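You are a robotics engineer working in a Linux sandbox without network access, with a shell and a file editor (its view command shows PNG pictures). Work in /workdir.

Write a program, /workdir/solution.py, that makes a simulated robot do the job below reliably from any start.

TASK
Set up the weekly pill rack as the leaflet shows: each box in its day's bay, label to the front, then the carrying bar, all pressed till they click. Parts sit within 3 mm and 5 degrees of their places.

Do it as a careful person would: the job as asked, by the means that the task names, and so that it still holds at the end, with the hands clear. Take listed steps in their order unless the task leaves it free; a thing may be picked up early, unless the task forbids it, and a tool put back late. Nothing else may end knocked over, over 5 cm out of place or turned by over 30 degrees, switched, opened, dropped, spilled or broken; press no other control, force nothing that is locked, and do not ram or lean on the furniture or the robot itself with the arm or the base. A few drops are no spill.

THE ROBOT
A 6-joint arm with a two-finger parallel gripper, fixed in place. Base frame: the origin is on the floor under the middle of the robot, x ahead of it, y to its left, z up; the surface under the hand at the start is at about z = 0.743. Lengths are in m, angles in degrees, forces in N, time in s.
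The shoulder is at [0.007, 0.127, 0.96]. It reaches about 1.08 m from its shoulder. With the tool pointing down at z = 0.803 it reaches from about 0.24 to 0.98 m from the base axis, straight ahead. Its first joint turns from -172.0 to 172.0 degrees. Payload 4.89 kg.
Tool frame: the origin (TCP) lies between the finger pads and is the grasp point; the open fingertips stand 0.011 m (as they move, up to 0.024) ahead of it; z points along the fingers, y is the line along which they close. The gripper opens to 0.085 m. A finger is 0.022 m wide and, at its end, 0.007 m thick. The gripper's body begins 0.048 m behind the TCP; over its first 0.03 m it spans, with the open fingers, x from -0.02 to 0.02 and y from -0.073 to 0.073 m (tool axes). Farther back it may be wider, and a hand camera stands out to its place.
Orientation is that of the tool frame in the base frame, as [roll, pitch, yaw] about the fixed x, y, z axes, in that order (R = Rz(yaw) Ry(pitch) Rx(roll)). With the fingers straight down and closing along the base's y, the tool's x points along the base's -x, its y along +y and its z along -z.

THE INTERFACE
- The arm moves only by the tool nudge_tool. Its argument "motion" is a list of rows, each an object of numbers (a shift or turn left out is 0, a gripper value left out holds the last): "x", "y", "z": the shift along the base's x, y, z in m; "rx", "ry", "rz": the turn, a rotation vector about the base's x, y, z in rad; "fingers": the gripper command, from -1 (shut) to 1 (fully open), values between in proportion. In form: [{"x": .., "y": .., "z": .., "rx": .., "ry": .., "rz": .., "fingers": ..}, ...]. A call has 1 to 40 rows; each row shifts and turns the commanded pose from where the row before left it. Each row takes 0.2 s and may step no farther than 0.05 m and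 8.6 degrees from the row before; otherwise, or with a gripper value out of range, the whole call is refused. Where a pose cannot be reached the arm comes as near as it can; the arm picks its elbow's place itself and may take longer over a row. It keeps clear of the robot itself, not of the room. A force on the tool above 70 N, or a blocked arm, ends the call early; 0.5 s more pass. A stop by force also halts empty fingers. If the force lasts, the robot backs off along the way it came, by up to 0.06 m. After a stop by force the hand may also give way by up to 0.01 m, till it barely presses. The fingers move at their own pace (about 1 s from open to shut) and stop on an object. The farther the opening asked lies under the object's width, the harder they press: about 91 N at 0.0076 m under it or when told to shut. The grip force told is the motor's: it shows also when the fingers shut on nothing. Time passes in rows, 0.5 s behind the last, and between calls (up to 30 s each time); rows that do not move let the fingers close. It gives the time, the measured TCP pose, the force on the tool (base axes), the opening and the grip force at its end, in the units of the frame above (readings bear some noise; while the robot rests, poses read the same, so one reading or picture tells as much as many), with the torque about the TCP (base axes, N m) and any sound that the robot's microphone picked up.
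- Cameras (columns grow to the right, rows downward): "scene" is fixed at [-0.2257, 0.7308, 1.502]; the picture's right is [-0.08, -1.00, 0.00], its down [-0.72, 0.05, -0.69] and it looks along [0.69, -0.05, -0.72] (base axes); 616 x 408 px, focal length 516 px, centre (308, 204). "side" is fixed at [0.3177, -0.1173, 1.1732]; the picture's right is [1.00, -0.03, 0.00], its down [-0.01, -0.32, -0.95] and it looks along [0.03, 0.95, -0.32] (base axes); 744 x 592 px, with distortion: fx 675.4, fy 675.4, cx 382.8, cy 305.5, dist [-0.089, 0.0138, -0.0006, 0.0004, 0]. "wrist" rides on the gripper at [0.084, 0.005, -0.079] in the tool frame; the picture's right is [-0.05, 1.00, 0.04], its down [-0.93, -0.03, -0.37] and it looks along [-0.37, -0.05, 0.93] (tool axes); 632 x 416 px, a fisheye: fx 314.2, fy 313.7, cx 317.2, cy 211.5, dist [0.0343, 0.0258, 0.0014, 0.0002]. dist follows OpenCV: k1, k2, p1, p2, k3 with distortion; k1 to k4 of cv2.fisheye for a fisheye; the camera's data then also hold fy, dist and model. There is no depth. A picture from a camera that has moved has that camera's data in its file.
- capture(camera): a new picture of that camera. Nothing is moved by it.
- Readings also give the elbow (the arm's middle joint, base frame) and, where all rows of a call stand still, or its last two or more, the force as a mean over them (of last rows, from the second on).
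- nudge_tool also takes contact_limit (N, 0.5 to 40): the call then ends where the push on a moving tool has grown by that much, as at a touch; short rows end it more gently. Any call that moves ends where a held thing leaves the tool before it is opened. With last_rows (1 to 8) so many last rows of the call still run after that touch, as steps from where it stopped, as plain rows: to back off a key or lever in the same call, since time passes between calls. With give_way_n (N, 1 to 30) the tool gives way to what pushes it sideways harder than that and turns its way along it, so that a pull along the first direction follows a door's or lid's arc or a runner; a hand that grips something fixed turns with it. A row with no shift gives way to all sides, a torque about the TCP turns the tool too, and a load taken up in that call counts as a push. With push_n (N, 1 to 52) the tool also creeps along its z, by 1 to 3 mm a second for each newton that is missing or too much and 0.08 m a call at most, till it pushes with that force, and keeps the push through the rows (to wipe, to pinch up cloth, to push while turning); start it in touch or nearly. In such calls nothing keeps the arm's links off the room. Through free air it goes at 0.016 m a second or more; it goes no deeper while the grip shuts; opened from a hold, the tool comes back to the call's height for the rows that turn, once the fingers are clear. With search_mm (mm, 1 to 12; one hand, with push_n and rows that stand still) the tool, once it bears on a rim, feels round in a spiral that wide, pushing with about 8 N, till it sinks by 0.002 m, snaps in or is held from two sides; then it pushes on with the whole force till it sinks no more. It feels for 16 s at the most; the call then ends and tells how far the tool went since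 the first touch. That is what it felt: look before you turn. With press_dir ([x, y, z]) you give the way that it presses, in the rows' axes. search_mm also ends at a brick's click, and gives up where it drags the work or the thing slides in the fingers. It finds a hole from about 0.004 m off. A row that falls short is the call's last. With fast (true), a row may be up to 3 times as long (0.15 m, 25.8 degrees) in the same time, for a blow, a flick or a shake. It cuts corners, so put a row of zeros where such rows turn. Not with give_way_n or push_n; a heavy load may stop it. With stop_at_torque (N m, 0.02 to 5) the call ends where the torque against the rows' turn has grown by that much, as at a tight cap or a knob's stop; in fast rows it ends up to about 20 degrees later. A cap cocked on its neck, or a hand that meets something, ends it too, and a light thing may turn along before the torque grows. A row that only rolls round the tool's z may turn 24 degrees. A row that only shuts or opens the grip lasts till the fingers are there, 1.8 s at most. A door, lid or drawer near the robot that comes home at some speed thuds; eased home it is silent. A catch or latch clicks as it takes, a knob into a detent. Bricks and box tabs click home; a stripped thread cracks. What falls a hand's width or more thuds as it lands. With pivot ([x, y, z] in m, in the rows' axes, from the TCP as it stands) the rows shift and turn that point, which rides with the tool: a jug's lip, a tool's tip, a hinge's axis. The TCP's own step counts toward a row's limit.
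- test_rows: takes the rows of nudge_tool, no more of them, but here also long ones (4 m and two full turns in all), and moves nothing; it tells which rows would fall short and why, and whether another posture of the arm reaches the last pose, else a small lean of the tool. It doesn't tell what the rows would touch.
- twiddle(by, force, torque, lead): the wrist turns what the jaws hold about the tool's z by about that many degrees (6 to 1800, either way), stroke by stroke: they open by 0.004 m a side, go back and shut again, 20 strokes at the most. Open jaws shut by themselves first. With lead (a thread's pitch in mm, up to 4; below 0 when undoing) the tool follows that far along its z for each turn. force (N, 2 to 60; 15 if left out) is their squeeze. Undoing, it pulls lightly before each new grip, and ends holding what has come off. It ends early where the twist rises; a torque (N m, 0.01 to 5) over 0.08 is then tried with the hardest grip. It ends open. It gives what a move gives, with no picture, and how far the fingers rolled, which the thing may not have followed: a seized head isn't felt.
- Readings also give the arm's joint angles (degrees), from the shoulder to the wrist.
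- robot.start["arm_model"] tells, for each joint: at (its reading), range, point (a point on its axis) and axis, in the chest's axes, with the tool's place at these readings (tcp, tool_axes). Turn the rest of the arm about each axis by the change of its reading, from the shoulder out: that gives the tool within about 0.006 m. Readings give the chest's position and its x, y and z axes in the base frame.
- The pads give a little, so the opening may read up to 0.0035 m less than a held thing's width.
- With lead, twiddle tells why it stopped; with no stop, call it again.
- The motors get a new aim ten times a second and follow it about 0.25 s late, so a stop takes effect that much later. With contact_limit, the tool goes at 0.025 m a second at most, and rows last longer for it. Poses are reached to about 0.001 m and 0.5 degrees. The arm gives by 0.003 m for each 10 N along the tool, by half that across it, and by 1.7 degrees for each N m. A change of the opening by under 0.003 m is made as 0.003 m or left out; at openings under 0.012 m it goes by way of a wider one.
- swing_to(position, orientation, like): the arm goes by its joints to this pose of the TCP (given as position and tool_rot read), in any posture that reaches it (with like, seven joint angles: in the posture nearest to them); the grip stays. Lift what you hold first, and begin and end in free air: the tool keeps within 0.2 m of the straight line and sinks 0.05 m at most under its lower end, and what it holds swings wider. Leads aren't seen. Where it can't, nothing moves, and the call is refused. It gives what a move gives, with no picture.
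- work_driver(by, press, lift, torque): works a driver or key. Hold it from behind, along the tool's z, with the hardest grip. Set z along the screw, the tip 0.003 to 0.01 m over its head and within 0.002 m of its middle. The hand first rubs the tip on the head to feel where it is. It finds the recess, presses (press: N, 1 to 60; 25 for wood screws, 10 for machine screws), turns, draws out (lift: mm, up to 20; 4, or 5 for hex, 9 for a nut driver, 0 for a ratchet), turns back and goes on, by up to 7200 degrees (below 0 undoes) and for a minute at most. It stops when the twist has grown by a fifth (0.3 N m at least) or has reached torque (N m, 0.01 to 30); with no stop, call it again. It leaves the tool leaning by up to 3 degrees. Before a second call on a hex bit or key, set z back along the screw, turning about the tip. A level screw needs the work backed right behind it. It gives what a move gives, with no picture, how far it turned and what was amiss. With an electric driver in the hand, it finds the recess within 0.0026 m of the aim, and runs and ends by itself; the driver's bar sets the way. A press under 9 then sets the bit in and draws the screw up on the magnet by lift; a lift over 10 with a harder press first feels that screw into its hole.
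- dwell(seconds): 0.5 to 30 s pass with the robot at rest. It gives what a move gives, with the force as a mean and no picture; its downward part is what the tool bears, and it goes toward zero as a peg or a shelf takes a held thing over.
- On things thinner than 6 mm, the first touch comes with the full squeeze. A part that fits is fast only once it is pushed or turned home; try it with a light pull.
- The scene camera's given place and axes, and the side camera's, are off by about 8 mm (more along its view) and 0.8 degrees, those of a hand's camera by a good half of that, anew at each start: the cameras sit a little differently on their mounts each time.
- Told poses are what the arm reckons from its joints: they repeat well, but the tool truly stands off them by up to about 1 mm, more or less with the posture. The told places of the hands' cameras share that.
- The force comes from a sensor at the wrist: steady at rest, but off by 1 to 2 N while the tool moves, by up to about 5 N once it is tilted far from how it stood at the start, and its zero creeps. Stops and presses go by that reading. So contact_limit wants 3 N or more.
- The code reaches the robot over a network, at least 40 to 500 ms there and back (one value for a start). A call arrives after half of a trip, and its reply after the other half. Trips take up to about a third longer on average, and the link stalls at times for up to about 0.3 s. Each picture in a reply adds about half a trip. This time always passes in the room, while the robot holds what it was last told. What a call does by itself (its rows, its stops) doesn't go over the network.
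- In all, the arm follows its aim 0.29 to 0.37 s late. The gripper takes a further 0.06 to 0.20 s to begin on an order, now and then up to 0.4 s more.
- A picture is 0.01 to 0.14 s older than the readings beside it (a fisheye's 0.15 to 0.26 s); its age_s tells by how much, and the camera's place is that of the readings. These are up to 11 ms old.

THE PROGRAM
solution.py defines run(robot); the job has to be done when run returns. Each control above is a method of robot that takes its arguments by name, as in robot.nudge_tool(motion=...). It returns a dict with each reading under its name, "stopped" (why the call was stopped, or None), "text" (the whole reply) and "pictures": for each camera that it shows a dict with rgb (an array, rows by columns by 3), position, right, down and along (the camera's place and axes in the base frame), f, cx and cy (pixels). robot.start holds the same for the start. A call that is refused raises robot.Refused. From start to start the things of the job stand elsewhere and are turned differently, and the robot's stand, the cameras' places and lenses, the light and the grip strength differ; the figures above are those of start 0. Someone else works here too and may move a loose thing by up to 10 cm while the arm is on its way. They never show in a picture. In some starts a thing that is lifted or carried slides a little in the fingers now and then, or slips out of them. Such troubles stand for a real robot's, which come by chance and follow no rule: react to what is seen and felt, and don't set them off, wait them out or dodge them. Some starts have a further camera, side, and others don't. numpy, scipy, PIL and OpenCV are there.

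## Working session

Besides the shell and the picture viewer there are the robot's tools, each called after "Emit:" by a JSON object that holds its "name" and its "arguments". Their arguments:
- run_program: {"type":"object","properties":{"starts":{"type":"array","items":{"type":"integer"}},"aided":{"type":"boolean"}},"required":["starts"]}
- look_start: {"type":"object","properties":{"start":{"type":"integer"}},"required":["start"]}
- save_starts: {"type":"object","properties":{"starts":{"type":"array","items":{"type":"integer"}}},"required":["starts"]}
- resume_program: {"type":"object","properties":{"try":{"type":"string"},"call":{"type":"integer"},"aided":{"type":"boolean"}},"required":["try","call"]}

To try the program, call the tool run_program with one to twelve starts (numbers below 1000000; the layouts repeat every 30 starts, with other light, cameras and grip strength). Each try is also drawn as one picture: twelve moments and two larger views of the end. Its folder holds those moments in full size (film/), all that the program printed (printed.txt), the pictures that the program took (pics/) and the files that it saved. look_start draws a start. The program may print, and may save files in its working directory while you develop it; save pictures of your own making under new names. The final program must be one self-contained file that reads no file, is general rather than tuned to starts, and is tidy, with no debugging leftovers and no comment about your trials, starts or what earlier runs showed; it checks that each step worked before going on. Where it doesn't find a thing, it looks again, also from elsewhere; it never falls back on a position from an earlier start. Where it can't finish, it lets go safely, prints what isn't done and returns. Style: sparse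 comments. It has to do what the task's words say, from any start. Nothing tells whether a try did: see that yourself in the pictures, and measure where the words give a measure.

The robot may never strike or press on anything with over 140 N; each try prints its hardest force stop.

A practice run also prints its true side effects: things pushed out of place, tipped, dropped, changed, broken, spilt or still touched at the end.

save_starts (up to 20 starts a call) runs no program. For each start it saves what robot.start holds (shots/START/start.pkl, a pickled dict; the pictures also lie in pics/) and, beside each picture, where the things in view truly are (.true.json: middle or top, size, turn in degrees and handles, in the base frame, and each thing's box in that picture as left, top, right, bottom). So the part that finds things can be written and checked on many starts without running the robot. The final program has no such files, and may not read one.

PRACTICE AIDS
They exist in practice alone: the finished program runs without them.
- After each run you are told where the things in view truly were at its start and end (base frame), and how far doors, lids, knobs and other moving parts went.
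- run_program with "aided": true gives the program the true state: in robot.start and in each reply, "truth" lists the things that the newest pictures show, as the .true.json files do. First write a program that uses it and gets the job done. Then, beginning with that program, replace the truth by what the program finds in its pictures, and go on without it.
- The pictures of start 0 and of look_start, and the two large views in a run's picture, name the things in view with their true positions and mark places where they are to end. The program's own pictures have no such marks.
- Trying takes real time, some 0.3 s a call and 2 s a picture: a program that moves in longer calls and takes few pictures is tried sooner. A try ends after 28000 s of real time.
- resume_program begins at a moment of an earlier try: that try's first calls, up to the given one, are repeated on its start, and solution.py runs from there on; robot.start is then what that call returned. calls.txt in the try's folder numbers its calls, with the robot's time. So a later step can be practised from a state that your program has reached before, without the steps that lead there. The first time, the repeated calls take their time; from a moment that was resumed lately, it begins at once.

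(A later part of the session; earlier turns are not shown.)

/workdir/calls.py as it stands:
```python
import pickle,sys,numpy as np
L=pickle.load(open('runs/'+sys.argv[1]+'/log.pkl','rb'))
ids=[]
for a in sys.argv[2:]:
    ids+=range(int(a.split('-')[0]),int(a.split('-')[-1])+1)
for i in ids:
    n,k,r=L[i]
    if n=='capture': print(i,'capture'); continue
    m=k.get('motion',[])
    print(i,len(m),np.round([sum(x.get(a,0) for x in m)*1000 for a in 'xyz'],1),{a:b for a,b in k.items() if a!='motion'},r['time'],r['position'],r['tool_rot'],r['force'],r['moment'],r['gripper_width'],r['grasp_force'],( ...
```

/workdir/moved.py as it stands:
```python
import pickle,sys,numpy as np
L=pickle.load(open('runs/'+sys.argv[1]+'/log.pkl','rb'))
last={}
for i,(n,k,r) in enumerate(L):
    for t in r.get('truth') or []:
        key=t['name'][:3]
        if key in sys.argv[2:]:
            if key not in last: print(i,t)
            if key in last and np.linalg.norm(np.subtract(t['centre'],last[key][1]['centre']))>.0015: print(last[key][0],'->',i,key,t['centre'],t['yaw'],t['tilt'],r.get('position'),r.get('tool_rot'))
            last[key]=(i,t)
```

Emit:
{"name": "run_program", "arguments": {"starts": [5,17,9,14], "aided": true}}

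```text
start 5: the program ran to its end; ended at 1860 s after 897 calls; force stops 0; side effects: none; picture: runs/011_start5/film.png
truly, at the start (base frame, m): monday pill box middle [0.384, 0.75, 0.758], turned 41.0 degrees; tuesday pill box middle [0.649, 0.294, 0.758], turned -58.0 degrees; wednesday pill box middle [0.727, 0.375, 0.758], turned -16.0 degrees; thursday pill box middle [0.344, 0.631, 0.758], turned 125.0 degrees; friday pill box middle [0.689, 0.434, 0.758], turned 136.0 degrees; saturday pill box middle [0.302, 0.675, 0.758], turned -138.0 degrees; sunday pill box middle [0.429, 0.694, 0.758], turned -39.0 degrees; carrying bar middle [0.572, 0.58, 0.764], turned 132.0 degrees
truly, at the end (base frame, m): monday pill box middle [0.415, 0.586, 0.766], turned -48.0 degrees; tuesday pill box middle [0.44, 0.558, 0.766], turned -48.0 degrees; wednesday pill box middle [0.465, 0.531, 0.766], turned -47.0 degrees; thursday pill box middle [0.49, 0.504, 0.766], turned -48.0 degrees; friday pill box middle [0.514, 0.476, 0.766], turned -47.0 degrees; saturday pill box middle [0.539, 0.449, 0.766], turned -48.0 degrees; sunday pill box middle [0.564, 0.421, 0.766], turned -47.0 degrees; carrying bar middle [0.49, 0.504, 0.808], turned -48.0 degrees; weighted week rack middle [0.482, 0.497, 0.769], turned -48.0 degrees; grey project board middle [0.52, 0.532, 0.737], turned -48.0 degrees; pill rack leaflet middle [0.658, 0.816, 0.866], turned -44.0 degrees
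Monday box: it is no longer where it was seen
Monday box: it slipped out of the fingers
Wednesday box: it slipped out of the fingers
Wednesday box: it slipped out of the fingers
Wednesday box: it slipped out of the fingers
Friday box: it slipped out of the fingers
Friday box: it is no longer where it was seen
Friday box: it is no longer where it was seen
Friday box: it is no longer where it was seen
Saturday box: it slipped out of the fingers
Sunday box: it slipped out of the fingers
carrying bar: it slipped out of the fingers
carrying bar: it slipped out of the fingers
carrying bar: it is no longer where it was seen
carrying bar: it is no longer where it was seen
All seven boxes and the carrying bar have clicked home.

start 17: the program ran to its end; ended at 1139 s after 556 calls; force stops 0; side effects: none; picture: runs/011_start17/film.png
truly, at the start (base frame, m): monday pill box middle [0.722, 0.359, 0.759], turned 76.0 degrees; tuesday pill box middle [0.668, 0.405, 0.759], turned -55.0 degrees; wednesday pill box middle [0.412, 0.736, 0.759], turned -37.0 degrees; thursday pill box middle [0.345, 0.631, 0.759], turned 159.0 degrees; friday pill box middle [0.463, 0.707, 0.759], turned -73.0 degrees; saturday pill box middle [0.325, 0.683, 0.759], turned 120.0 degrees; sunday pill box middle [0.661, 0.29, 0.759], turned -77.0 degrees; carrying bar middle [0.595, 0.58, 0.765], turned -39.0 degrees
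truly, at the end (base frame, m): monday pill box middle [0.427, 0.567, 0.767], turned -50.0 degrees; tuesday pill box middle [0.449, 0.54, 0.767], turned -50.0 degrees; wednesday pill box middle [0.471, 0.514, 0.767], turned -50.0 degrees; thursday pill box middle [0.493, 0.487, 0.767], turned -50.0 degrees; friday pill box middle [0.515, 0.46, 0.767], turned -50.0 degrees; saturday pill box middle [0.537, 0.434, 0.767], turned -51.0 degrees; sunday pill box middle [0.559, 0.407, 0.767], turned -50.0 degrees; carrying bar middle [0.493, 0.487, 0.807], turned -50.0 degrees; weighted week rack middle [0.486, 0.481, 0.77], turned -50.0 degrees; grey project board middle [0.528, 0.518, 0.74], turned -50.0 degrees; pill rack leaflet middle [0.733, 0.758, 0.868], turned -35.0 degrees
Monday box: it slipped out of the fingers
Tuesday box: it slipped out of the fingers
Thursday box: it slipped out of the fingers
Saturday box: it slipped out of the fingers
carrying bar: it slipped out of the fingers
All seven boxes and the carrying bar have clicked home.

start 9: the program ran to its end; ended at 973 s after 476 calls; force stops 0; side effects: none; picture: runs/011_start9/film.png
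truly, at the start (base frame, m): monday pill box middle [0.382, 0.723, 0.769], turned -57.0 degrees; tuesday pill box middle [0.519, 0.764, 0.769], turned -105.0 degrees; wednesday pill box middle [0.763, 0.459, 0.769], turned 118.0 degrees; thursday pill box middle [0.832, 0.443, 0.769], turned -152.0 degrees; friday pill box middle [0.729, 0.335, 0.769], turned -113.0 degrees; saturday pill box middle [0.479, 0.824, 0.769], turned -19.0 degrees; sunday pill box middle [0.426, 0.666, 0.769], turned -129.0 degrees; carrying bar middle [0.672, 0.612, 0.775], turned 128.0 degrees
truly, at the end (base frame, m): monday pill box middle [0.503, 0.617, 0.777], turned -49.0 degrees; tuesday pill box middle [0.526, 0.591, 0.777], turned -49.0 degrees; wednesday pill box middle [0.549, 0.564, 0.777], turned -49.0 degrees; thursday pill box middle [0.572, 0.537, 0.777], turned -49.0 degrees; friday pill box middle [0.437, 0.419, 0.761], turned -139.0 degrees; saturday pill box middle [0.48, 0.824, 0.769], turned -19.0 degrees; sunday pill box middle [0.427, 0.667, 0.769], turned -129.0 degrees; carrying bar middle [0.673, 0.613, 0.775], turned 128.0 degrees; weighted week rack middle [0.565, 0.531, 0.78], turned -49.0 degrees; grey project board middle [0.609, 0.57, 0.749], turned -49.0 degrees; pill rack leaflet middle [0.792, 0.793, 0.878], turned -56.0 degrees
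Tuesday box: it slipped out of the fingers
Friday box: it slipped out of the fingers
Friday box: it is no longer where it was seen
Friday box: it is no longer where it was seen
Friday box: it is no longer where it was seen
Friday box: it is no longer where it was seen
Friday box: it is no longer where it was seen
Stopped: Friday box could not be fitted
Not done: Friday box, Saturday box, Sunday box, carrying bar

start 14: the program ran to its end; ended at 687 s after 308 calls; force stops 0; side effects: none; picture: runs/011_start14/film.png
truly, at the start (base frame, m): monday pill box middle [0.293, 0.789, 0.764], turned -148.0 degrees; tuesday pill box middle [0.357, 0.885, 0.764], turned 107.0 degrees; wednesday pill box middle [0.697, 0.463, 0.764], turned 94.0 degrees; thursday pill box middle [0.344, 0.756, 0.764], turned 130.0 degrees; friday pill box middle [0.416, 0.848, 0.764], turned 58.0 degrees; saturday pill box middle [0.756, 0.529, 0.764], turned 26.0 degrees; sunday pill box middle [0.701, 0.582, 0.764], turned -7.0 degrees; carrying bar middle [0.569, 0.74, 0.77], turned 134.0 degrees
truly, at the end (base frame, m): monday pill box middle [0.341, 0.47, 0.763], turned 45.0 degrees; tuesday pill box middle [0.365, 0.494, 0.763], turned 45.0 degrees; wednesday pill box middle [0.711, 0.583, 0.764], turned 94.0 degrees; thursday pill box middle [0.354, 0.873, 0.764], turned 131.0 degrees; friday pill box middle [0.426, 0.965, 0.764], turned 59.0 degrees; saturday pill box middle [0.769, 0.649, 0.764], turned 27.0 degrees; sunday pill box middle [0.714, 0.702, 0.764], turned -6.0 degrees; carrying bar middle [0.58, 0.858, 0.77], turned 134.0 degrees; grey project board middle [0.547, 0.797, 0.745], turned -42.0 degrees; pill rack leaflet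 middle [0.675, 0.982, 0.873], turned -42.0 degrees; weighted week rack middle [0.419, 0.537, 0.766], turned 45.0 degrees
Monday box: it slipped out of the fingers
Tuesday box: it does not sit in the fingers as it should
Tuesday box: the rack is no longer to be seen
Tuesday box: the rack is no longer to be seen
Tuesday box: the rack is no longer to be seen
Tuesday box: the rack is no longer to be seen
Tuesday box: the rack is no longer to be seen
Tuesday box: the rack is no longer to be seen
Tuesday box: the rack is no longer to be seen
Tuesday box: the rack is no longer to be seen
Tuesday box: the rack is no longer to be seen
Tuesday box: the rack is no longer to be seen
Tuesday box: the rack is no longer to be seen
Stopped: the rack is no longer to be seen
Not done: Tuesday box, Wednesday box, Thursday box, Friday box, Saturday box, Sunday box, carrying bar
```

```bash
cd /workdir; python3 moved.py 011_start14 wei gre pil | cut -c1-220; grep -v "truth-est\|  day\|press" runs/011_start14/notes.txt | grep -A22 "Tuesday box" | cut -c1-150
```

```text
1 {'name': 'weighted week rack', 'centre': [0.498, 0.638, 0.775], 'size': [0.296, 0.079, 0.051], 'yaw': -42.0, 'tilt': 0, 'foot_top_z': [0.749, 0.8]}
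1 {'name': 'grey project board', 'centre': [0.535, 0.679, 0.745], 'size': [0.589, 0.254, 0.008], 'yaw': -42.0, 'tilt': 0, 'foot_top_z': [0.741, 0.749]}
1 {'name': 'pill rack leaflet', 'centre': [0.653, 0.949, 0.873], 'size': [0.42, 0.193, 0.265], 'yaw': -51.0, 'tilt': 0, 'foot_top_z': [0.741, 1.006]}
121 -> 122 wei [0.496, 0.642, 0.815] -42.0 16 [0.4499, 0.6948, 0.8539] [179.9, 8.8, 137.4]
122 -> 123 wei [0.422, 0.453, 0.812] -42.0 19 [0.3771, 0.5058, 0.8543] [-179.8, 8.6, 137.5]
123 -> 124 wei [0.432, 0.546, 0.813] 44.0 18 [0.3755, 0.5043, 0.8547] [-179.6, 10.2, -132.7]
123 -> 124 gre [0.546, 0.797, 0.745] -42.0 0 [0.3755, 0.5043, 0.8547] [-179.6, 10.2, -132.7]
124 -> 125 wei [0.43, 0.547, 0.812] 46.0 18 [0.3753, 0.5049, 0.8535] [-179.5, 10.2, -132.4]
125 -> 126 wei [0.419, 0.537, 0.766] 45.0 0 [0.3756, 0.5055, 0.8534] [180.0, 10.0, -132.1]
122 -> 130 pil [0.675, 0.982, 0.873] -42.0 0 [0.533, 0.6714, 0.88] [179.8, 0.1, -132.4]
[101] Tuesday box
[103]  grip 0.07 48.05 13.0 [-0.17  0.   -0.98] False
[106]  above 0.89 0.9 92 [ 0.02  0.01 -0.18 -0.   -0.   -0.08]
[108]  grasped 49.25 33.9 [-0.23 -0.   21.6 ]
[109]  in hand 1.0 62 [-0.78  0.33  0.98] [-0.39  0.43  0.1 ]
[109]   held day [ 0.16  0.81 -0.13  0.09 -0.1  -0.03  0.03]
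[113]  in hand 0.97 61 [ 0.62 -0.27 -0.4 ] [-0.22  0.19 -0.03]
[113]   rack fit 0.89 143 [-0.98  0.02  0.    0.    0.   -0.1 ]
[115]  in hand 0.75 49 [-4.84 -0.38  4.79] [-0.06 -2.18  0.02]
[115]  SLID
[119]  lowered [-0.93 -0.27 -6.28  0.17 -0.18 -0.18] [ 0.2 -1.3  0.7]
[120]    heard snap
[120]    STOPPED stopped in row 6: it sank and bears again, or is held from two sides; the commanded pose is now the measured one
[120]  SEARCHED [-4.57 -0.1   5.73  0.03 -0.88  0.21] [ 0.9 -0.3  1.8]
[121]  in hand 0.51 37 [ 7.03  0.74 -9.92] [ 0.25 -3.29 -0.26]
[121] SETBACK it does not sit in the fingers as it should
[125]  set aside True 63.89
[126]    heard thud
[131]   rack fit 0.05 14 [-0.12 -0.98  0.    0.   -0.   -1.12]
[135]   rack fit 0.16 46 [-156.32  -24.21   -0.     -0.      0.      0.64]
[139]   rack fit 0.15 43 [-156.71  -24.56    0.      0.      0.      0.74]
[143]   rack fit 0.04 10 [-92.66 139.31  -0.    -0.    -0.   -23.08]
[143] SETBACK the rack is no longer to be seen
```

```bash
cd /workdir && python3 calls.py 011_start14 119-123; grep -B2 -A3 "SLID\|SEARCHED" runs/01[01]_start{3,21,5,17,9}/notes.txt 2>/dev/null | cut -c1-170; grep -h "examined\|grip\|above\|SETBACK\|DROP\|set aside\|STOPPED.*left\| box$\|bar$" runs/011_start5/notes.txt | grep -v "row [34]: the held" | cut -c1-130
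```

```text
119 8 [  0.1   0.  -22. ] {'contact_limit': 4} 274.3 [0.4465, 0.6976, 0.8038] [-179.8, 8.0, 137.9] [0.2, -1.3, 0.7] [0.14, -0.12, 0.0] 0.048 33.7 stopped in row 5: the force on the tool changed by as much a 
120 6 [0 0 0] {'push_n': 12, 'search_mm': 4} 282.1 [0.4505, 0.6942, 0.7924] [180.0, 8.7, 137.5] [0.9, -0.3, 1.8] [0.06, -0.06, 0.01] 0.048 33.9 stopped in row 6: it sank and bears again, or is held from t snap
121 capture
122 8 [ 0.   0.  62.1] {} 285.5 [0.4499, 0.6948, 0.8539] [179.9, 8.8, 137.4] [0.0, -0.9, -4.5] [0.3, 0.2, -0.01] 0.0484 33.6  
123 14 [ -74.  -188.9    0. ] {} 289.3 [0.3771, 0.5058, 0.8543] [-179.8, 8.6, 137.5] [-0.1, 0.2, -3.9] [0.19, 0.09, 0.05] 0.048 33.6  
runs/010_start3/notes.txt-[292]  lowered [-0.5   0.44 -6.42 -0.4  -0.2   0.22] [ 0.4  0.2 -0.3]
runs/010_start3/notes.txt-[293]    STOPPED stopped in row 6: it sank and bears again, or is held from two sides; the commanded pose is now the measured one
runs/010_start3/notes.txt:[293]  SEARCHED [-2.11  0.06 -0.52 -0.4   0.5   0.03] [0.2 0.5 1.2]
runs/010_start3/notes.txt-[294]  in hand 0.7 47 [-0.11 -0.29 -0.03] [-0.11 -0.93  0.12]
runs/010_start3/notes.txt-[294]    truth-est (tool axes) [ 0.27 -0.1  -1.2 ] 1
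runs/010_start3/notes.txt-[299]  touch 1.95
--
runs/010_start3/notes.txt-[318]  in hand 0.94 73 [-0.03 -0.12  2.33] [ 0.3  -0.19 -0.03]
runs/010_start3/notes.txt-[318]    truth-est (tool axes) [-0.21 -0.42  2.1 ] 0
runs/010_start3/notes.txt:[318]  SLID
runs/010_start3/notes.txt-[318]   rack fit 0.82 88 [ 1.06 -0.4  -0.    0.    0.    0.05]
runs/010_start3/notes.txt-[320]  in hand 0.88 74 [ 0.2  -0.12 -0.32] [0.25 0.23 0.13]
runs/010_start3/notes.txt-[320]    truth-est (tool axes) [ 0.05 -0.35 -0.82] 0
--
runs/010_start21/notes.txt-[46]    heard snap
runs/010_start21/notes.txt-[46]    STOPPED stopped in row 6: it sank and bears again, or is held from two sides; the commanded pose is now the measured one
runs/010_start21/notes.txt:[46]  SEARCHED [-1.55 -0.25  1.52 -0.01  0.   -0.07] [-0.7  0.5  0.9]
runs/010_start21/notes.txt-[47]  in hand 0.87 69 [ 0.2   0.17 -0.8 ] [-0.37  0.5   0.1 ]
runs/010_start21/notes.txt-[47]    truth-est (tool axes) [ 0.15 -0.17 -2.94] 0
runs/010_start21/notes.txt-[52]  touch 1.32
--
runs/010_start21/notes.txt-[354]  lowered [ 0.01  0.24 -7.21 -0.   -0.1  -0.06] [ 0.2 -1.6  0. ]
runs/010_start21/notes.txt-[355]    STOPPED stopped in row 6: it sank and bears again, or is held from two sides; the commanded pose is now the measured one
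runs/010_start21/notes.txt:[355]  SEARCHED [-1.75 -3.47 -1.01 -1.2   0.29  0.54] [0.3 0.1 1.4]
runs/010_start21/notes.txt-[356]  in hand 0.69 54 [-0.15 -0.03 -0.47] [-0.23  0.21  0.05]
runs/010_start21/notes.txt-[356]    truth-est (tool axes) [ 0.1  -0.01 -1.53] 2
runs/010_start21/notes.txt-[361]    heard snap
--
runs/010_start21/notes.txt-[387]  in hand 0.84 54 [ 1.79 -0.36  0.7 ] [0.2  1.57 0.37]
runs/010_start21/notes.txt-[387]    truth-est (tool axes) [-0.05 -0.67 -0.23] 1
runs/010_start21/notes.txt:[387]  SLID
runs/010_start21/notes.txt-[387]   rack fit 0.9 52 [ 0.27 -0.09 -0.    0.   -0.   -0.08]
runs/010_start21/notes.txt-[389]  lowered [ 0.92  0.31 -3.91 -0.1   0.28  0.08] [-0.6 -1.4 -0.2]
runs/010_start21/notes.txt-[394]  touch 2.54
--
runs/011_start5/notes.txt-[284]  lowered [ 0.62  0.45 -8.17  0.1   0.03  0.17] [-0.1  0.1 -0.5]
runs/011_start5/notes.txt-[285]    STOPPED stopped in row 6: it sank and bears again, or is held from two sides; the commanded pose is now the measured one
runs/011_start5/notes.txt:[285]  SEARCHED [ 1.98 -0.55 -1.56 -0.8  -0.97 -0.43] [-0.1 -0.8  0.4]
runs/011_start5/notes.txt-[286]  in hand 0.85 62 [ 0.62 -0.21 -1.2 ] [ 0.15 -0.07 -0.15]
runs/011_start5/notes.txt-[286]    truth-est (tool axes) [-1.27  0.3  -0.17] 0
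runs/011_start5/notes.txt-[291]  touch 2.07
--
runs/011_start17/notes.txt-[489]  lowered [ 0.31  0.36 -6.68 -0.1  -0.2  -0.03] [-0.3  0.   0. ]
runs/011_start17/notes.txt-[490]    STOPPED stopped in row 6: it sank and bears again, or is held from two sides; the commanded pose is now the measured one
runs/011_start17/notes.txt:[490]  SEARCHED [ 3.32  0.65 -1.78  0.   -0.9   0.57] [-1.1  1.5  1.8]
runs/011_start17/notes.txt-[491]  in hand 0.81 56 [-0.45 -0.06  0.09] [ 0.12  0.08 -0.  ]
runs/011_start17/notes.txt-[491]    truth-est (tool axes) [-0.29  0.14  0.26] 1
runs/011_start17/notes.txt-[496]  touch 2.22
[27]  examined 0.93 570 [ -0.54 114.95   0.42] [ 0. -0.  1.]
[27] Monday box
[29]  grip 0.01 51.93 13.0 [ 0.  0. -1.] False
[32]  above 0.44 0.0 0 [-0.1   0.08  0.45  0.    0.    0.03]
[32] SETBACK it is no longer where it was seen
[44]  examined 0.76 145 [-246.55   31.32   16.56] [0.01 0.   1.  ]
[44]  grip 0.01 51.93 13.0 [ 0.  0. -1.] False
[47]  above 0.85 0.8 82 [ 0.   -0.2   0.18 -0.52  0.3   0.49]
[53] DROP
[54] SETBACK it slipped out of the fingers
[66]  examined 0.93 179 [-176.23   75.37   47.62] [-1.   -0.01 -0.01]
[66]  grip 3.03 32.87 13.0 [ 0.   -0.01 -1.  ] [-0.  0. -1.]
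[69]  above 0.83 0.65 49 [ 0.03  0.06  0.04 -0.4  -0.61  0.3 ]
[79]  set aside True -7.44
[91]  examined 0.84 162 [  -0.26 -180.34    6.81] [-1.   -0.01  0.02]
[91]  grip 1.43 51.93 13.0 [-0.64  0.01 -0.77] [ 0.77  0.   -0.64]
[95]  above 0.78 0.81 83 [ 0.04 -0.27 -0.05  0.05  0.32  0.64]
[105]  set aside True -6.36
[117]  examined 0.8 154 [  -0.14 -179.39    8.28] [-0.03  0.04  1.  ]
[117]  grip 0.0 51.93 13.0 [ 0.   -0.04 -1.  ] False
[120]  above 0.83 0.85 87 [ 0.1  -0.27  0.53 -3.03 -0.77  0.09]
[144]    STOPPED stopped in row 6: the held thing left the tool; the commanded pose is now the measured one
[148] Tuesday box
[150]  grip 0.03 51.93 13.0 [ 0. -0. -1.] False
[153]  above 0.92 0.88 90 [ 0.08 -0.27  0.79  0.    0.   -0.1 ]
[174]    STOPPED stopped in row 7: the held thing left the tool; the commanded pose is now the measured one
[178] Wednesday box
[180]  grip 0.01 51.93 13.0 [ 0. -0. -1.] False
[183]  above 0.92 0.88 90 [-0.11 -0.13  0.31 -0.   -0.    0.14]
[190] DROP
[191] SETBACK it slipped out of the fingers
[203]  examined 0.92 176 [-23.53  19.56  35.03] [-1.    0.    0.03]
[203]  grip 1.44 51.93 13.0 [-0.64 -0.   -0.77] [ 0.77  0.   -0.64]
[206]  above 0.85 0.87 89 [-0.07  0.09 -0.06  0.01  0.5   0.  ]
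[210]    STOPPED stopped in row 6: the held thing left the tool; the commanded pose is now the measured one
[210] SETBACK it slipped out of the fingers
[222]  examined 0.93 178 [ 10.59 -97.54  11.72] [-0.99  0.16 -0.04]
[222]  grip 1.48 51.93 13.0 [-0.63 -0.16 -0.76] [ 0.77 -0.   -0.64]
[225]  above 0.92 0.93 95 [ 0.    0.03 -0.02 -0.18 -0.13  0.12]
[232]  set aside True -6.49
[244]  examined 0.81 156 [   0.29 -179.      8.57] [-0.02  0.04  1.  ]
[244]  grip 0.0 51.93 13.0 [ 0.   -0.04 -1.  ] False
[247]  above 0.84 0.84 86 [-0.01 -0.11  0.48 -2.52 -0.25  0.1 ]
[255]    STOPPED stopped in row 6: the held thing left the tool; the commanded pose is now the measured one
[255] SETBACK it slipped out of the fingers
[267]  examined 0.77 148 [  -1.23 -179.8     8.46] [-0.01  0.01  1.  ]
[267]  grip 0.0 51.93 13.0 [ 0.   -0.01 -1.  ] False
[270]  above 0.82 0.82 84 [ 0.06 -0.41  0.55 -0.99 -0.35 -0.44]
[296]    STOPPED stopped in row 6: the held thing left the tool; the commanded pose is now the measured one
[300] Thursday box
[302]  grip 0.02 51.93 13.0 [ 0. -0. -1.] False
[305]  above 0.78 0.81 83 [ 0.22  0.16  0.58 -0.   -0.    0.11]
[329]    STOPPED stopped in row 6: the held thing left the tool; the commanded pose is now the measured one
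[333] Friday box
[335]  grip 0.02 51.93 13.0 [ 0.  0. -1.] False
[338]  above 0.77 0.78 80 [-0.01  0.17  0.13  0.    0.   -0.17]
[343] DROP
[344] SETBACK it slipped out of the fingers
[356]  examined 0.85 133 [102.61  -8.47  32.49] [0.89 0.46 0.01]
[356]  grip 3.19 32.87 13.0 [ 0.    0.01 -1.  ] [ 0.42 -0.   -0.91]
[359]  above 0.64 0.76 41 [ 0.1   0.34  0.08 -0.63 -0.39  0.88]
[366]  set aside True -7.69
[378]  examined 0.85 163 [  -0.05 -180.8     6.95] [-1. -0.  0.]
[378]  grip 1.39 51.93 13.0 [-0.64  0.   -0.77] [ 0.77 -0.   -0.64]
[381]  above 0.85 0.92 94 [ 0.05  0.06 -0.02 -0.27 -0.    0.  ]
[391]  set aside True -6.54
[403]  examined 0.53 102 [   5.22 -176.1     2.41] [ 0.17 -0.97  0.16]
[417]  examined 0.56 108 [   5.74 -175.15    3.04] [ 0.25  0.96 -0.13]
[417]  grip 1.66 30.02 13.0 [-0.62 -0.25 -0.74] [ 0.77 -0.   -0.64]
[420]  above 0.38 0.37 38 [-0.45 -1.09  0.06  0.89 -3.63 -2.29]
[420] SETBACK it is no longer where it was seen
[433]  examined 0.59 113 [   7.31 -174.96   -0.86] [ 0.21 -0.97  0.08]
[433]  grip 1.36 30.02 13.0 [-0.56  0.21 -0.8 ] [ 0.77  0.   -0.64]
[437]  above 0.44 0.37 38 [ 0.1  -2.03  1.8  -4.   -0.55 -0.18]
[437] SETBACK it is no longer where it was seen
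[449]  examined 0.56 108 [   5.38 -175.88    2.03] [ 0.18 -0.97  0.16]
[449]  grip 1.35 30.02 13.0 [-0.49  0.18 -0.85] [ 0.77 -0.   -0.64]
[453]  above 0.35 0.27 28 [-0.06 -0.4   0.08  0.33  0.76  0.21]
[453] SETBACK it is no longer where it was seen
[465]  examined 0.51 97 [   7.24 -170.8     1.23] [ 0.42 -0.91  0.04]
[465]  grip 0.0 51.93 13.0 [ 0.  0. -1.] False
[468]  above 0.83 0.79 81 [-1.37 -0.03 -7.81 -0.    0.   -0.4 ]
[498] Saturday box
[500]  grip 0.01 51.93 13.0 [ 0.  0. -1.] False
[503]  above 0.81 0.8 82 [ 0.   -0.17  0.42 -0.    0.   -0.03]
[508] DROP
[509] SETBACK it slipped out of the fingers
[521]  examined 0.82 142 [-12.3   82.13  20.78] [ 0.43  0.01 -0.9 ]
[521]  grip 4.35 51.93 13.0 [-0.64 -0.01 -0.77] [ 0.77  0.   -0.64]
[524]  above 0.76 0.58 37 [ 0.01 -0.04  0.01  0.07  0.09  0.14]
[532]  set aside True -7.17
[544]  examined 0.82 158 [  -0.63 -174.42    6.87] [-1.   -0.05 -0.01]
[544]  grip 1.38 51.93 13.0 [-0.64  0.05 -0.76] [ 0.77  0.   -0.64]
[547]  above 0.8 0.84 86 [-0.15  0.44 -0.04  0.79 -0.39  2.88]
[557]  set aside True -6.43
[569]  examined 0.71 137 [   0.4  -179.34    8.82] [ 0. -0.  1.]
[569]  grip 0.0 51.93 13.0 [ 0.  0. -1.] False
[572]  above 0.8 0.81 83 [ 0.12  0.08  0.33  0.   -0.    0.13]
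[599]    STOPPED stopped in row 6: the held thing left the tool; the commanded pose is now the measured one
[603] Sunday box
[605]  grip 0.03 51.93 13.0 [ 0.  0. -1.] False
[608]  above 0.87 0.85 87 [-0.05  0.12  0.23  0.    0.    0.02]
[617] DROP
[618] SETBACK it slipped out of the fingers
[630]  examined 0.81 149 [-51.38  56.68  24.07] [-0.91 -0.41  0.01]
[630]  grip 3.11 32.87 13.0 [ 0.09 -0.01 -1.  ] [-0.34 -0.   -0.94]
[633]  above 0.83 0.82 65 [ 0.07 -0.06  0.01 -0.11  0.42 -0.04]
[640]  set aside True -7.01
[652]  examined 0.93 179 [   0.7  -180.11    7.23] [-1.    0.01 -0.02]
[652]  grip 1.43 51.93 13.0 [-0.64 -0.01 -0.77] [ 0.77  0.   -0.64]
[655]  above 0.9 0.89 91 [ 0.   -0.05 -0.01  0.02 -0.82 -0.38]
[665]  set aside True -6.02
[677]  examined 0.81 155 [   0.27 -179.63    8.4 ] [-0.    0.03  1.  ]
[677]  grip 0.0 51.93 13.0 [ 0.   -0.03 -1.  ] False
[680]  above 0.85 0.85 87 [ 0.11 -0.21  0.57 -1.56  0.16  0.22]
[707]    STOPPED stopped in row 6: the held thing left the tool; the commanded pose is now the measured one
[711] carrying bar
[717]  examined 0.94 576 [ -0.79 113.34   0.63] [0. 0. 1.]
[717]  grip 0.03 13.48 13.0 [ 0. -0. -1.] False
[720]  above 0.9 0.73 122 [ 0.02 -0.1  -0.14  0.   -0.    0.  ]
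[729] DROP
[730] SETBACK it slipped out of the fingers
[740]  examined 0.97 410 [ 0.95 63.3   9.32] [ 0.    1.   -0.08]
[740]  grip 2.8 11.38 13.0 [ 0.   -0.08 -1.  ] [-0.    0.91 -0.42]
[743]  above 0.92 0.79 132 [ 0.02 -0.02 -0.04 -0.4  -0.   -0.  ]
[749]    STOPPED stopped in row 9: the held thing left the tool; the commanded pose is now the measured one
[749] SETBACK it slipped out of the fingers
[759]  examined 0.98 413 [  22.16 -202.19    2.  ] [ 0.    1.   -0.07]
[759]  grip 2.74 11.38 13.0 [ 0.   -0.07 -1.  ] [-0.    0.91 -0.42]
[762]  above 0.97 0.94 158 [ 0.2   0.03 -0.06 -0.34  0.    0.01]
[770]  set aside True -6.99
[780]  examined 0.56 352 [  33.96 -164.37   13.65] [-0.07 -0.96 -0.27]
[780]  grip 2.73 11.38 13.0 [ 0.   -0.27 -0.96] [-0.03  0.91 -0.42]
[783]  above 0.5 0.23 37 [ 0.11 -0.35 -0.01 -0.27 -0.02  0.05]
[783] SETBACK it is no longer where it was seen
[793]  examined 0.56 352 [  41.36 -168.8    12.84] [ 0.12 -0.96 -0.26]
[793]  grip 2.49 11.38 13.0 [ 0.   -0.26 -0.96] [ 0.05  0.91 -0.42]
[796]  above 0.52 0.32 53 [ 4.01 -0.78  0.02 -0.29  0.01  0.42]
[796] SETBACK it is no longer where it was seen
[806]  examined 0.76 475 [  35.17 -162.91    6.04] [ 0.02 -0.98 -0.18]
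[806]  grip 2.85 11.38 13.0 [ 0.   -0.18 -0.98] [ 0.01  0.91 -0.42]
[809]  above 0.74 0.65 107 [ 0.08 -0.41  0.61  2.18  0.15  0.19]
[815]  set aside True -7.05
[825]  examined 0.77 483 [  21.04 -168.96    6.63] [ 0.03 -0.99 -0.14]
[825]  grip 2.69 11.38 13.0 [ 0.   -0.14 -0.99] [ 0.01  0.91 -0.42]
[828]  above 0.8 0.79 132 [-0.2  -0.22  0.19  0.45 -0.02 -0.03]
[835]  set aside True -7.11
[845]  examined 0.77 482 [  28.96 -173.81    6.37] [ 0.02 -0.98 -0.22]
[845]  grip 3.03 11.38 7.0 [ 0.   -0.22 -0.98] [ 0.01  0.91 -0.42]
[848]  above 0.78 0.77 130 [-0.1   0.1   0.9   5.41  0.07  0.08]
[858]  set aside True -7.05
[868]  examined 0.87 533 [   0.57 -179.25   -7.43] [ 0. -0.  1.]
[868]  grip 0.03 13.48 13.0 [ 0.  0. -1.] False
[871]  above 0.85 0.75 127 [ 0.03  0.05  0.06  0.   -0.    0.02]
```

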